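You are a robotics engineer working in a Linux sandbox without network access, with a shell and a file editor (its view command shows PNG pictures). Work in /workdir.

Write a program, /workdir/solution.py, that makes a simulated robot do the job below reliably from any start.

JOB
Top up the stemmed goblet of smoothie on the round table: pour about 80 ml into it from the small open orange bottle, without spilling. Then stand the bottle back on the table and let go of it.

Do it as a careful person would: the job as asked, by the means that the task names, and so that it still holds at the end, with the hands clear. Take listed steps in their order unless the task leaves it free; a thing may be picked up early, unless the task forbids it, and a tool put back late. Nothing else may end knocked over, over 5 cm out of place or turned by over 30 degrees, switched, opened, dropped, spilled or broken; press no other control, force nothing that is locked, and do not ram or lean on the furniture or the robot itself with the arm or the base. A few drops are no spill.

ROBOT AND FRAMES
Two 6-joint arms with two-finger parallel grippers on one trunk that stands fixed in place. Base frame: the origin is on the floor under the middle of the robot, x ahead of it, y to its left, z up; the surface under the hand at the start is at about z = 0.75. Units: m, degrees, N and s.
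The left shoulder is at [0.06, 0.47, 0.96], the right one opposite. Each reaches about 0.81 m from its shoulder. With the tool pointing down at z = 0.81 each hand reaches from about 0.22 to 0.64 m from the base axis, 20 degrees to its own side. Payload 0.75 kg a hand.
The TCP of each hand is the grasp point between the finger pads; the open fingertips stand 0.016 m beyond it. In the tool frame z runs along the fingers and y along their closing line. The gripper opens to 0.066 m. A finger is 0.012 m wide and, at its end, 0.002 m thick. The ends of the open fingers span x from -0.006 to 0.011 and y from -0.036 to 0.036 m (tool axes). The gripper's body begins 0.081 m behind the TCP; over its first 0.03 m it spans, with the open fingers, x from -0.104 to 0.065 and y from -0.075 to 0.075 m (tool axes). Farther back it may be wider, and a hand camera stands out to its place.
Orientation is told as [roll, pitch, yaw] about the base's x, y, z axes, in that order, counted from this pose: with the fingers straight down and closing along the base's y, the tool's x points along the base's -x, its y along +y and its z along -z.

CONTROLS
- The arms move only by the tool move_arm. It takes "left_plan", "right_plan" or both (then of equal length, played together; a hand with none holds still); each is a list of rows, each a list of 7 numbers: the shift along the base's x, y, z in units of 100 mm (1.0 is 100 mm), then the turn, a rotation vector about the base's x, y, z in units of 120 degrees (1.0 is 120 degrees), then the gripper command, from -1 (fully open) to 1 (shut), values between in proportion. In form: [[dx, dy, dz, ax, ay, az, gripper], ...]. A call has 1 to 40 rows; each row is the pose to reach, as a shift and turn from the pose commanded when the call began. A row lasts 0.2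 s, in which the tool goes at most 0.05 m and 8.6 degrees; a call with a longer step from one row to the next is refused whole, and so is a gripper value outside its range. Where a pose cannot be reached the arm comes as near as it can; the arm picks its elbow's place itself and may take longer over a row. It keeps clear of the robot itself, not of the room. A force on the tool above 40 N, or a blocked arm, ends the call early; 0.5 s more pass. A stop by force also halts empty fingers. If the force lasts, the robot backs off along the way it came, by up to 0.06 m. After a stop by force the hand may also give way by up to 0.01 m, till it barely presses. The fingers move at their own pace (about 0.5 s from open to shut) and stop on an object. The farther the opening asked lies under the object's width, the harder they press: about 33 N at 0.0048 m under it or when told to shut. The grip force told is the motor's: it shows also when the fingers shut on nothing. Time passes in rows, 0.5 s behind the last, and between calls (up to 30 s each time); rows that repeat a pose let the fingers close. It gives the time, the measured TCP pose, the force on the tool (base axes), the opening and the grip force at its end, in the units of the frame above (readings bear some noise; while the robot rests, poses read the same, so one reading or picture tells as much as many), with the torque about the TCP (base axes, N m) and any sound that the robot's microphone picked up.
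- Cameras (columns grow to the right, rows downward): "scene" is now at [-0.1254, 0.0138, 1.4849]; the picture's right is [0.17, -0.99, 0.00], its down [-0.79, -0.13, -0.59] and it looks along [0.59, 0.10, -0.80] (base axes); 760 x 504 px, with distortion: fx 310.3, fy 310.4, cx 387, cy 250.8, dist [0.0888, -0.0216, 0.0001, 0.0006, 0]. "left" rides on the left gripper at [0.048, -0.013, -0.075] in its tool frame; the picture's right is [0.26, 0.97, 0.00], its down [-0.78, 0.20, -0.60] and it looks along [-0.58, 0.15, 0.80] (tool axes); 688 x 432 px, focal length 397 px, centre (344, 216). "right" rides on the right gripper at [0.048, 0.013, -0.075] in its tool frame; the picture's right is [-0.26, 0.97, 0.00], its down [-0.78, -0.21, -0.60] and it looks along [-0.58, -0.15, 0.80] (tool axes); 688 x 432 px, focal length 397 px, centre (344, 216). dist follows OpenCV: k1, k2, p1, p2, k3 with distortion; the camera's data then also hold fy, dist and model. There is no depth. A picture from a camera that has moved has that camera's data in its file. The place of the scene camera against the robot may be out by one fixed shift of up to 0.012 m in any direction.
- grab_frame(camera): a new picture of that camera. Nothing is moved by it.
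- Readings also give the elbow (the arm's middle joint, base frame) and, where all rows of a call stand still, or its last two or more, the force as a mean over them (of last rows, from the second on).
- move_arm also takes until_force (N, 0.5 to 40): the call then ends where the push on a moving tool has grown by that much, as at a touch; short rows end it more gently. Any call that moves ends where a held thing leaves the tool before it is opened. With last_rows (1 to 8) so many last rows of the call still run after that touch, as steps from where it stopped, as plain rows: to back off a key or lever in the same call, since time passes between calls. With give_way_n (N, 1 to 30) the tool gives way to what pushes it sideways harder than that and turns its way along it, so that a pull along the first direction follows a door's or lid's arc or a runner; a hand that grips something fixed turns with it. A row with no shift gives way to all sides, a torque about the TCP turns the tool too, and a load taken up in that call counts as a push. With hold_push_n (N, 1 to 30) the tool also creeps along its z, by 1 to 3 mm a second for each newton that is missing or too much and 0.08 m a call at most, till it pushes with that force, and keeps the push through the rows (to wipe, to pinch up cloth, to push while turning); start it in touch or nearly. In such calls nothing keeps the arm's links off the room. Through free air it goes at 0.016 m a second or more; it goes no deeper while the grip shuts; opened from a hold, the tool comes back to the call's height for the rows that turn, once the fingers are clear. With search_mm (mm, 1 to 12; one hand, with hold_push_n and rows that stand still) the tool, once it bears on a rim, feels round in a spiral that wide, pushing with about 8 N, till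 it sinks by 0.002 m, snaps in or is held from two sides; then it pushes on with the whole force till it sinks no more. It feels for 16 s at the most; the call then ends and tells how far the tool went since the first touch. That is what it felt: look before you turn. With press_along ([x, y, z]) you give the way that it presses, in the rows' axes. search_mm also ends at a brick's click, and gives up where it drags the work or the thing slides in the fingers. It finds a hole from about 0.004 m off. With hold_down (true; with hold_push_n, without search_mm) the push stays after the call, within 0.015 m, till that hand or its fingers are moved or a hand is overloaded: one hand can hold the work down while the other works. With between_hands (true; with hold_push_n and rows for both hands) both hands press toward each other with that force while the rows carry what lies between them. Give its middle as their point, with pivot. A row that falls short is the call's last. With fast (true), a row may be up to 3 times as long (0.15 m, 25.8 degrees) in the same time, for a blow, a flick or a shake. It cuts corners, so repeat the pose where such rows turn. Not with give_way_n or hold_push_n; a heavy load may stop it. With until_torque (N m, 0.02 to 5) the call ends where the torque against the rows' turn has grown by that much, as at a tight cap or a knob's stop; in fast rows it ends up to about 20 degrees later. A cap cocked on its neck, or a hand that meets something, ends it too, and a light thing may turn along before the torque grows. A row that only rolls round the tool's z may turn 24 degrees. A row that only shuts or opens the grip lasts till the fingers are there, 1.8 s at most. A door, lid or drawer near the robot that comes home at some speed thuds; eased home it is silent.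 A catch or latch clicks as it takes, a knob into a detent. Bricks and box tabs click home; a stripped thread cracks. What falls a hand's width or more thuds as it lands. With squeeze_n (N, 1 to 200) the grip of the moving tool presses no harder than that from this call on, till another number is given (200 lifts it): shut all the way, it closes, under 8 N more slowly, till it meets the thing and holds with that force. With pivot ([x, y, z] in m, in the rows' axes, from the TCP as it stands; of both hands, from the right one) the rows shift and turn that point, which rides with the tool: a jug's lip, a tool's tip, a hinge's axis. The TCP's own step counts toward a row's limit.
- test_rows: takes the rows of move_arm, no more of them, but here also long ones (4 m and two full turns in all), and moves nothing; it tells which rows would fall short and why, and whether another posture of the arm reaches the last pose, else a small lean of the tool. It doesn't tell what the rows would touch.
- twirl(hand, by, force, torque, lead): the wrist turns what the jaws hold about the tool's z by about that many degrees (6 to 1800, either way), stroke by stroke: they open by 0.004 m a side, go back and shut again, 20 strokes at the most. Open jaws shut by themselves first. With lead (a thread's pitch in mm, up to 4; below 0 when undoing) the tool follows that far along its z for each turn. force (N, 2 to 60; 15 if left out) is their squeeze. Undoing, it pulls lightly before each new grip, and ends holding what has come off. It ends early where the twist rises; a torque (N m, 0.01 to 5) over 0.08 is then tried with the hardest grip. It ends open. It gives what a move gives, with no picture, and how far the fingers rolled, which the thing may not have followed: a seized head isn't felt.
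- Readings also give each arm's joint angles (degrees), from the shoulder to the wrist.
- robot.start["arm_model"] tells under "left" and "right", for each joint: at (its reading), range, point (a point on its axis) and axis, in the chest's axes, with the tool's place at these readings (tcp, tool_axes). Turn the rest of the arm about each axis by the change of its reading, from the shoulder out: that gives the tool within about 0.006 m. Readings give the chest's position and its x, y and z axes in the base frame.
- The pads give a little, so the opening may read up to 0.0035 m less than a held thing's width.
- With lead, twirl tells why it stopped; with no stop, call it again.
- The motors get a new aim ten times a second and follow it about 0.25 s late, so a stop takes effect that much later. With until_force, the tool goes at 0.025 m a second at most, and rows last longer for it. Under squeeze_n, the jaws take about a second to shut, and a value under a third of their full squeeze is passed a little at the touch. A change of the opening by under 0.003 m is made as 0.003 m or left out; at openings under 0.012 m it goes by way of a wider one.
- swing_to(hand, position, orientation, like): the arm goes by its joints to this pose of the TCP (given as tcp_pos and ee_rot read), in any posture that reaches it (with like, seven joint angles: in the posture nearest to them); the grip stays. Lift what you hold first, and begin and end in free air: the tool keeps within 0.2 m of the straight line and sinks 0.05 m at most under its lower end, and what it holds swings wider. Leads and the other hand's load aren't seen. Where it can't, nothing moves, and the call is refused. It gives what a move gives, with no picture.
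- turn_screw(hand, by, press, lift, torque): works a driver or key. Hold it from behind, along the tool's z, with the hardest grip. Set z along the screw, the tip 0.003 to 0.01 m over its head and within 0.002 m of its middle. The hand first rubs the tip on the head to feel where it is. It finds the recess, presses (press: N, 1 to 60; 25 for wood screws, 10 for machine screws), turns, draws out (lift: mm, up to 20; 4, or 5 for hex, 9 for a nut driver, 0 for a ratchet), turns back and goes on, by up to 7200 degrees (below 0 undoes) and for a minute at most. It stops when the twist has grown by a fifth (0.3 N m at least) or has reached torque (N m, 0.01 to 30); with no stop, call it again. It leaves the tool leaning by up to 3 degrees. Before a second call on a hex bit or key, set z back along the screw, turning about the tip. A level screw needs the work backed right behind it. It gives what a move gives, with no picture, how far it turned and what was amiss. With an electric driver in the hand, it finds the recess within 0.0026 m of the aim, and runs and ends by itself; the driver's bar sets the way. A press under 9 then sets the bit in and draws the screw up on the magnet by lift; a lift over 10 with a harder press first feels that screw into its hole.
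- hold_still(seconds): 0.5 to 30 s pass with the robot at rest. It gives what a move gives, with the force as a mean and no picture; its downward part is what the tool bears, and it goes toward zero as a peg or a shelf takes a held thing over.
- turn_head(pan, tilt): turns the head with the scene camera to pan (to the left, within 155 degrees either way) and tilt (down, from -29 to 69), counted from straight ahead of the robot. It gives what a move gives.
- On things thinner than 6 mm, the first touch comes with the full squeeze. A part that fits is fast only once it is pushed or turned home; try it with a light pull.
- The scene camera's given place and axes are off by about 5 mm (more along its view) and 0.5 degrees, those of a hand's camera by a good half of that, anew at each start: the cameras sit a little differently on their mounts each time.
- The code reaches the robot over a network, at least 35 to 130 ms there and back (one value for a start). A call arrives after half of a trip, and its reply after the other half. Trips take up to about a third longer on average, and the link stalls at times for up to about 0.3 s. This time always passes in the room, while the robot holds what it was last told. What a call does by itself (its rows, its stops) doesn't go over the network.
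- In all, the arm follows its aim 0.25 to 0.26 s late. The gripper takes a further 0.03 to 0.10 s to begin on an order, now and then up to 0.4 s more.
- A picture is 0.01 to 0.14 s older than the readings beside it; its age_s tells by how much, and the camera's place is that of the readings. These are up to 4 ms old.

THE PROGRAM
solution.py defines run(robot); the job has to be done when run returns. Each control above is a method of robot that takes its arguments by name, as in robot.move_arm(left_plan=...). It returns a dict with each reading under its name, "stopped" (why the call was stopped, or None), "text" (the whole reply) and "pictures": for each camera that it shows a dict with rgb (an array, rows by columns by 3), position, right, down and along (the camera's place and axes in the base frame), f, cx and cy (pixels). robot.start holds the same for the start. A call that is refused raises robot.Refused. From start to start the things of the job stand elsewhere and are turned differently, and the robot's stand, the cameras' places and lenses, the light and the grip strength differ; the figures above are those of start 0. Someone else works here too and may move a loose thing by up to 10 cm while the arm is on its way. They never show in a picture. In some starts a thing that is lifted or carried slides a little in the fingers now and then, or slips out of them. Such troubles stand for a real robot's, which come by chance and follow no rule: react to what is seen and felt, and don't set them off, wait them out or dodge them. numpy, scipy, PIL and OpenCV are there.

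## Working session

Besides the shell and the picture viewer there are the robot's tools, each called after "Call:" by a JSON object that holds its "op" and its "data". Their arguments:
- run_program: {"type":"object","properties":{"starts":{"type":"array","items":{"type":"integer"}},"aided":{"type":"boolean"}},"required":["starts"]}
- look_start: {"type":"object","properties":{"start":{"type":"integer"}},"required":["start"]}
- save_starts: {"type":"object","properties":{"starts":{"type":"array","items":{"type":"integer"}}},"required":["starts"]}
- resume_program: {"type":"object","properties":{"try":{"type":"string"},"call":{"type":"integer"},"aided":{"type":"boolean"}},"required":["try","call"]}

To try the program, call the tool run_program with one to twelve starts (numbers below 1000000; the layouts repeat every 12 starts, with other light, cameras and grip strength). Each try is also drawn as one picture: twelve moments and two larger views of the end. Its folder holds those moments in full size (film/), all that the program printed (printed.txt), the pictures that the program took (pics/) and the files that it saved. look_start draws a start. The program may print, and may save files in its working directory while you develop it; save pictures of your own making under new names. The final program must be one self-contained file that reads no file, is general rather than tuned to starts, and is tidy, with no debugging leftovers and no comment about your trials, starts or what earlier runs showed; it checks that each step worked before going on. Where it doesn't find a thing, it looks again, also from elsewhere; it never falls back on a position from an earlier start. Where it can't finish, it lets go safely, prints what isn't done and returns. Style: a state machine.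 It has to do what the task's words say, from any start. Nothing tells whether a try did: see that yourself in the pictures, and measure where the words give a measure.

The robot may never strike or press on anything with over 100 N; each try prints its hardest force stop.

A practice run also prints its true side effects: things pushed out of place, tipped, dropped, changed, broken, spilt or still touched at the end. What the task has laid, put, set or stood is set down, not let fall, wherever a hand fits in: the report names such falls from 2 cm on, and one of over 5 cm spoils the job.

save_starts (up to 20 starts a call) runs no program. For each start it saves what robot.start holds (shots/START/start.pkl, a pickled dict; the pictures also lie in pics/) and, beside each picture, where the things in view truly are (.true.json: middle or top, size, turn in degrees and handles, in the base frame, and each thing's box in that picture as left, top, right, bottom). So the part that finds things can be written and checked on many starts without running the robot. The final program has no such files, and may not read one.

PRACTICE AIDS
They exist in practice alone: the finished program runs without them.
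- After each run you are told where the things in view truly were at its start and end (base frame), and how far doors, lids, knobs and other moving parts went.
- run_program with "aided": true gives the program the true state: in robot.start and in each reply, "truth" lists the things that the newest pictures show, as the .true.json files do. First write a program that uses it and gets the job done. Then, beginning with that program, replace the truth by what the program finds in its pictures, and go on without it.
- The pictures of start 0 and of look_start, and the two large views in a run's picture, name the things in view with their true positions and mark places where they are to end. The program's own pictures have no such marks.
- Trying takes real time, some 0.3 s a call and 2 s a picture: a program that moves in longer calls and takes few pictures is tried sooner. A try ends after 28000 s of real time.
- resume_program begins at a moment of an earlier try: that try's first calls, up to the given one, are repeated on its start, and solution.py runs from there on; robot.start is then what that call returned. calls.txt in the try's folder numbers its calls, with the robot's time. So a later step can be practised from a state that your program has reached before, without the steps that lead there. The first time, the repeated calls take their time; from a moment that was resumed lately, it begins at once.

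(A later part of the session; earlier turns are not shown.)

View /tmp/end_states.png

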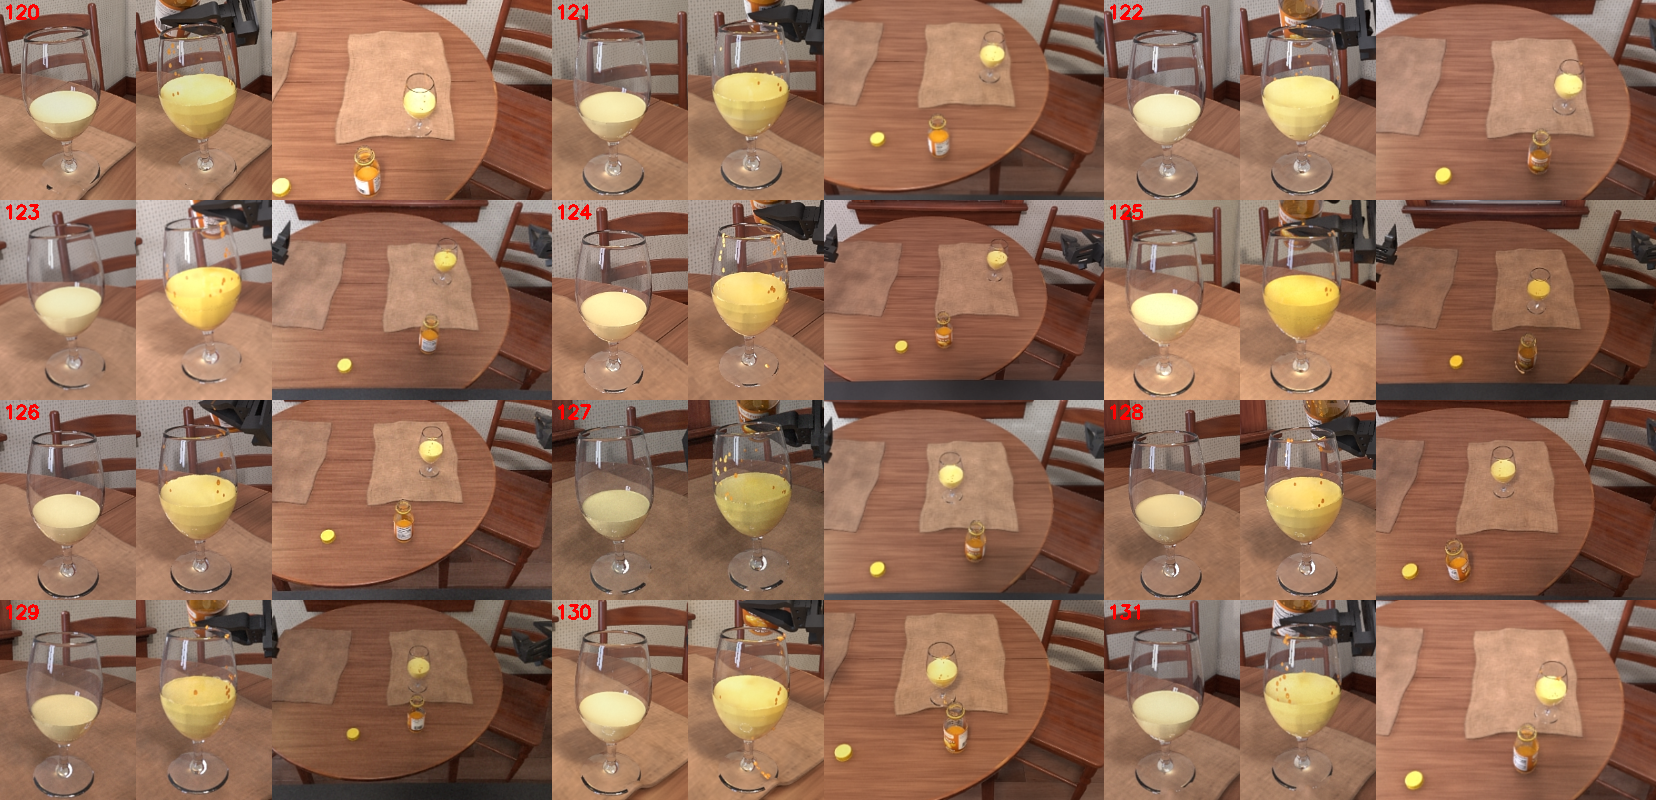

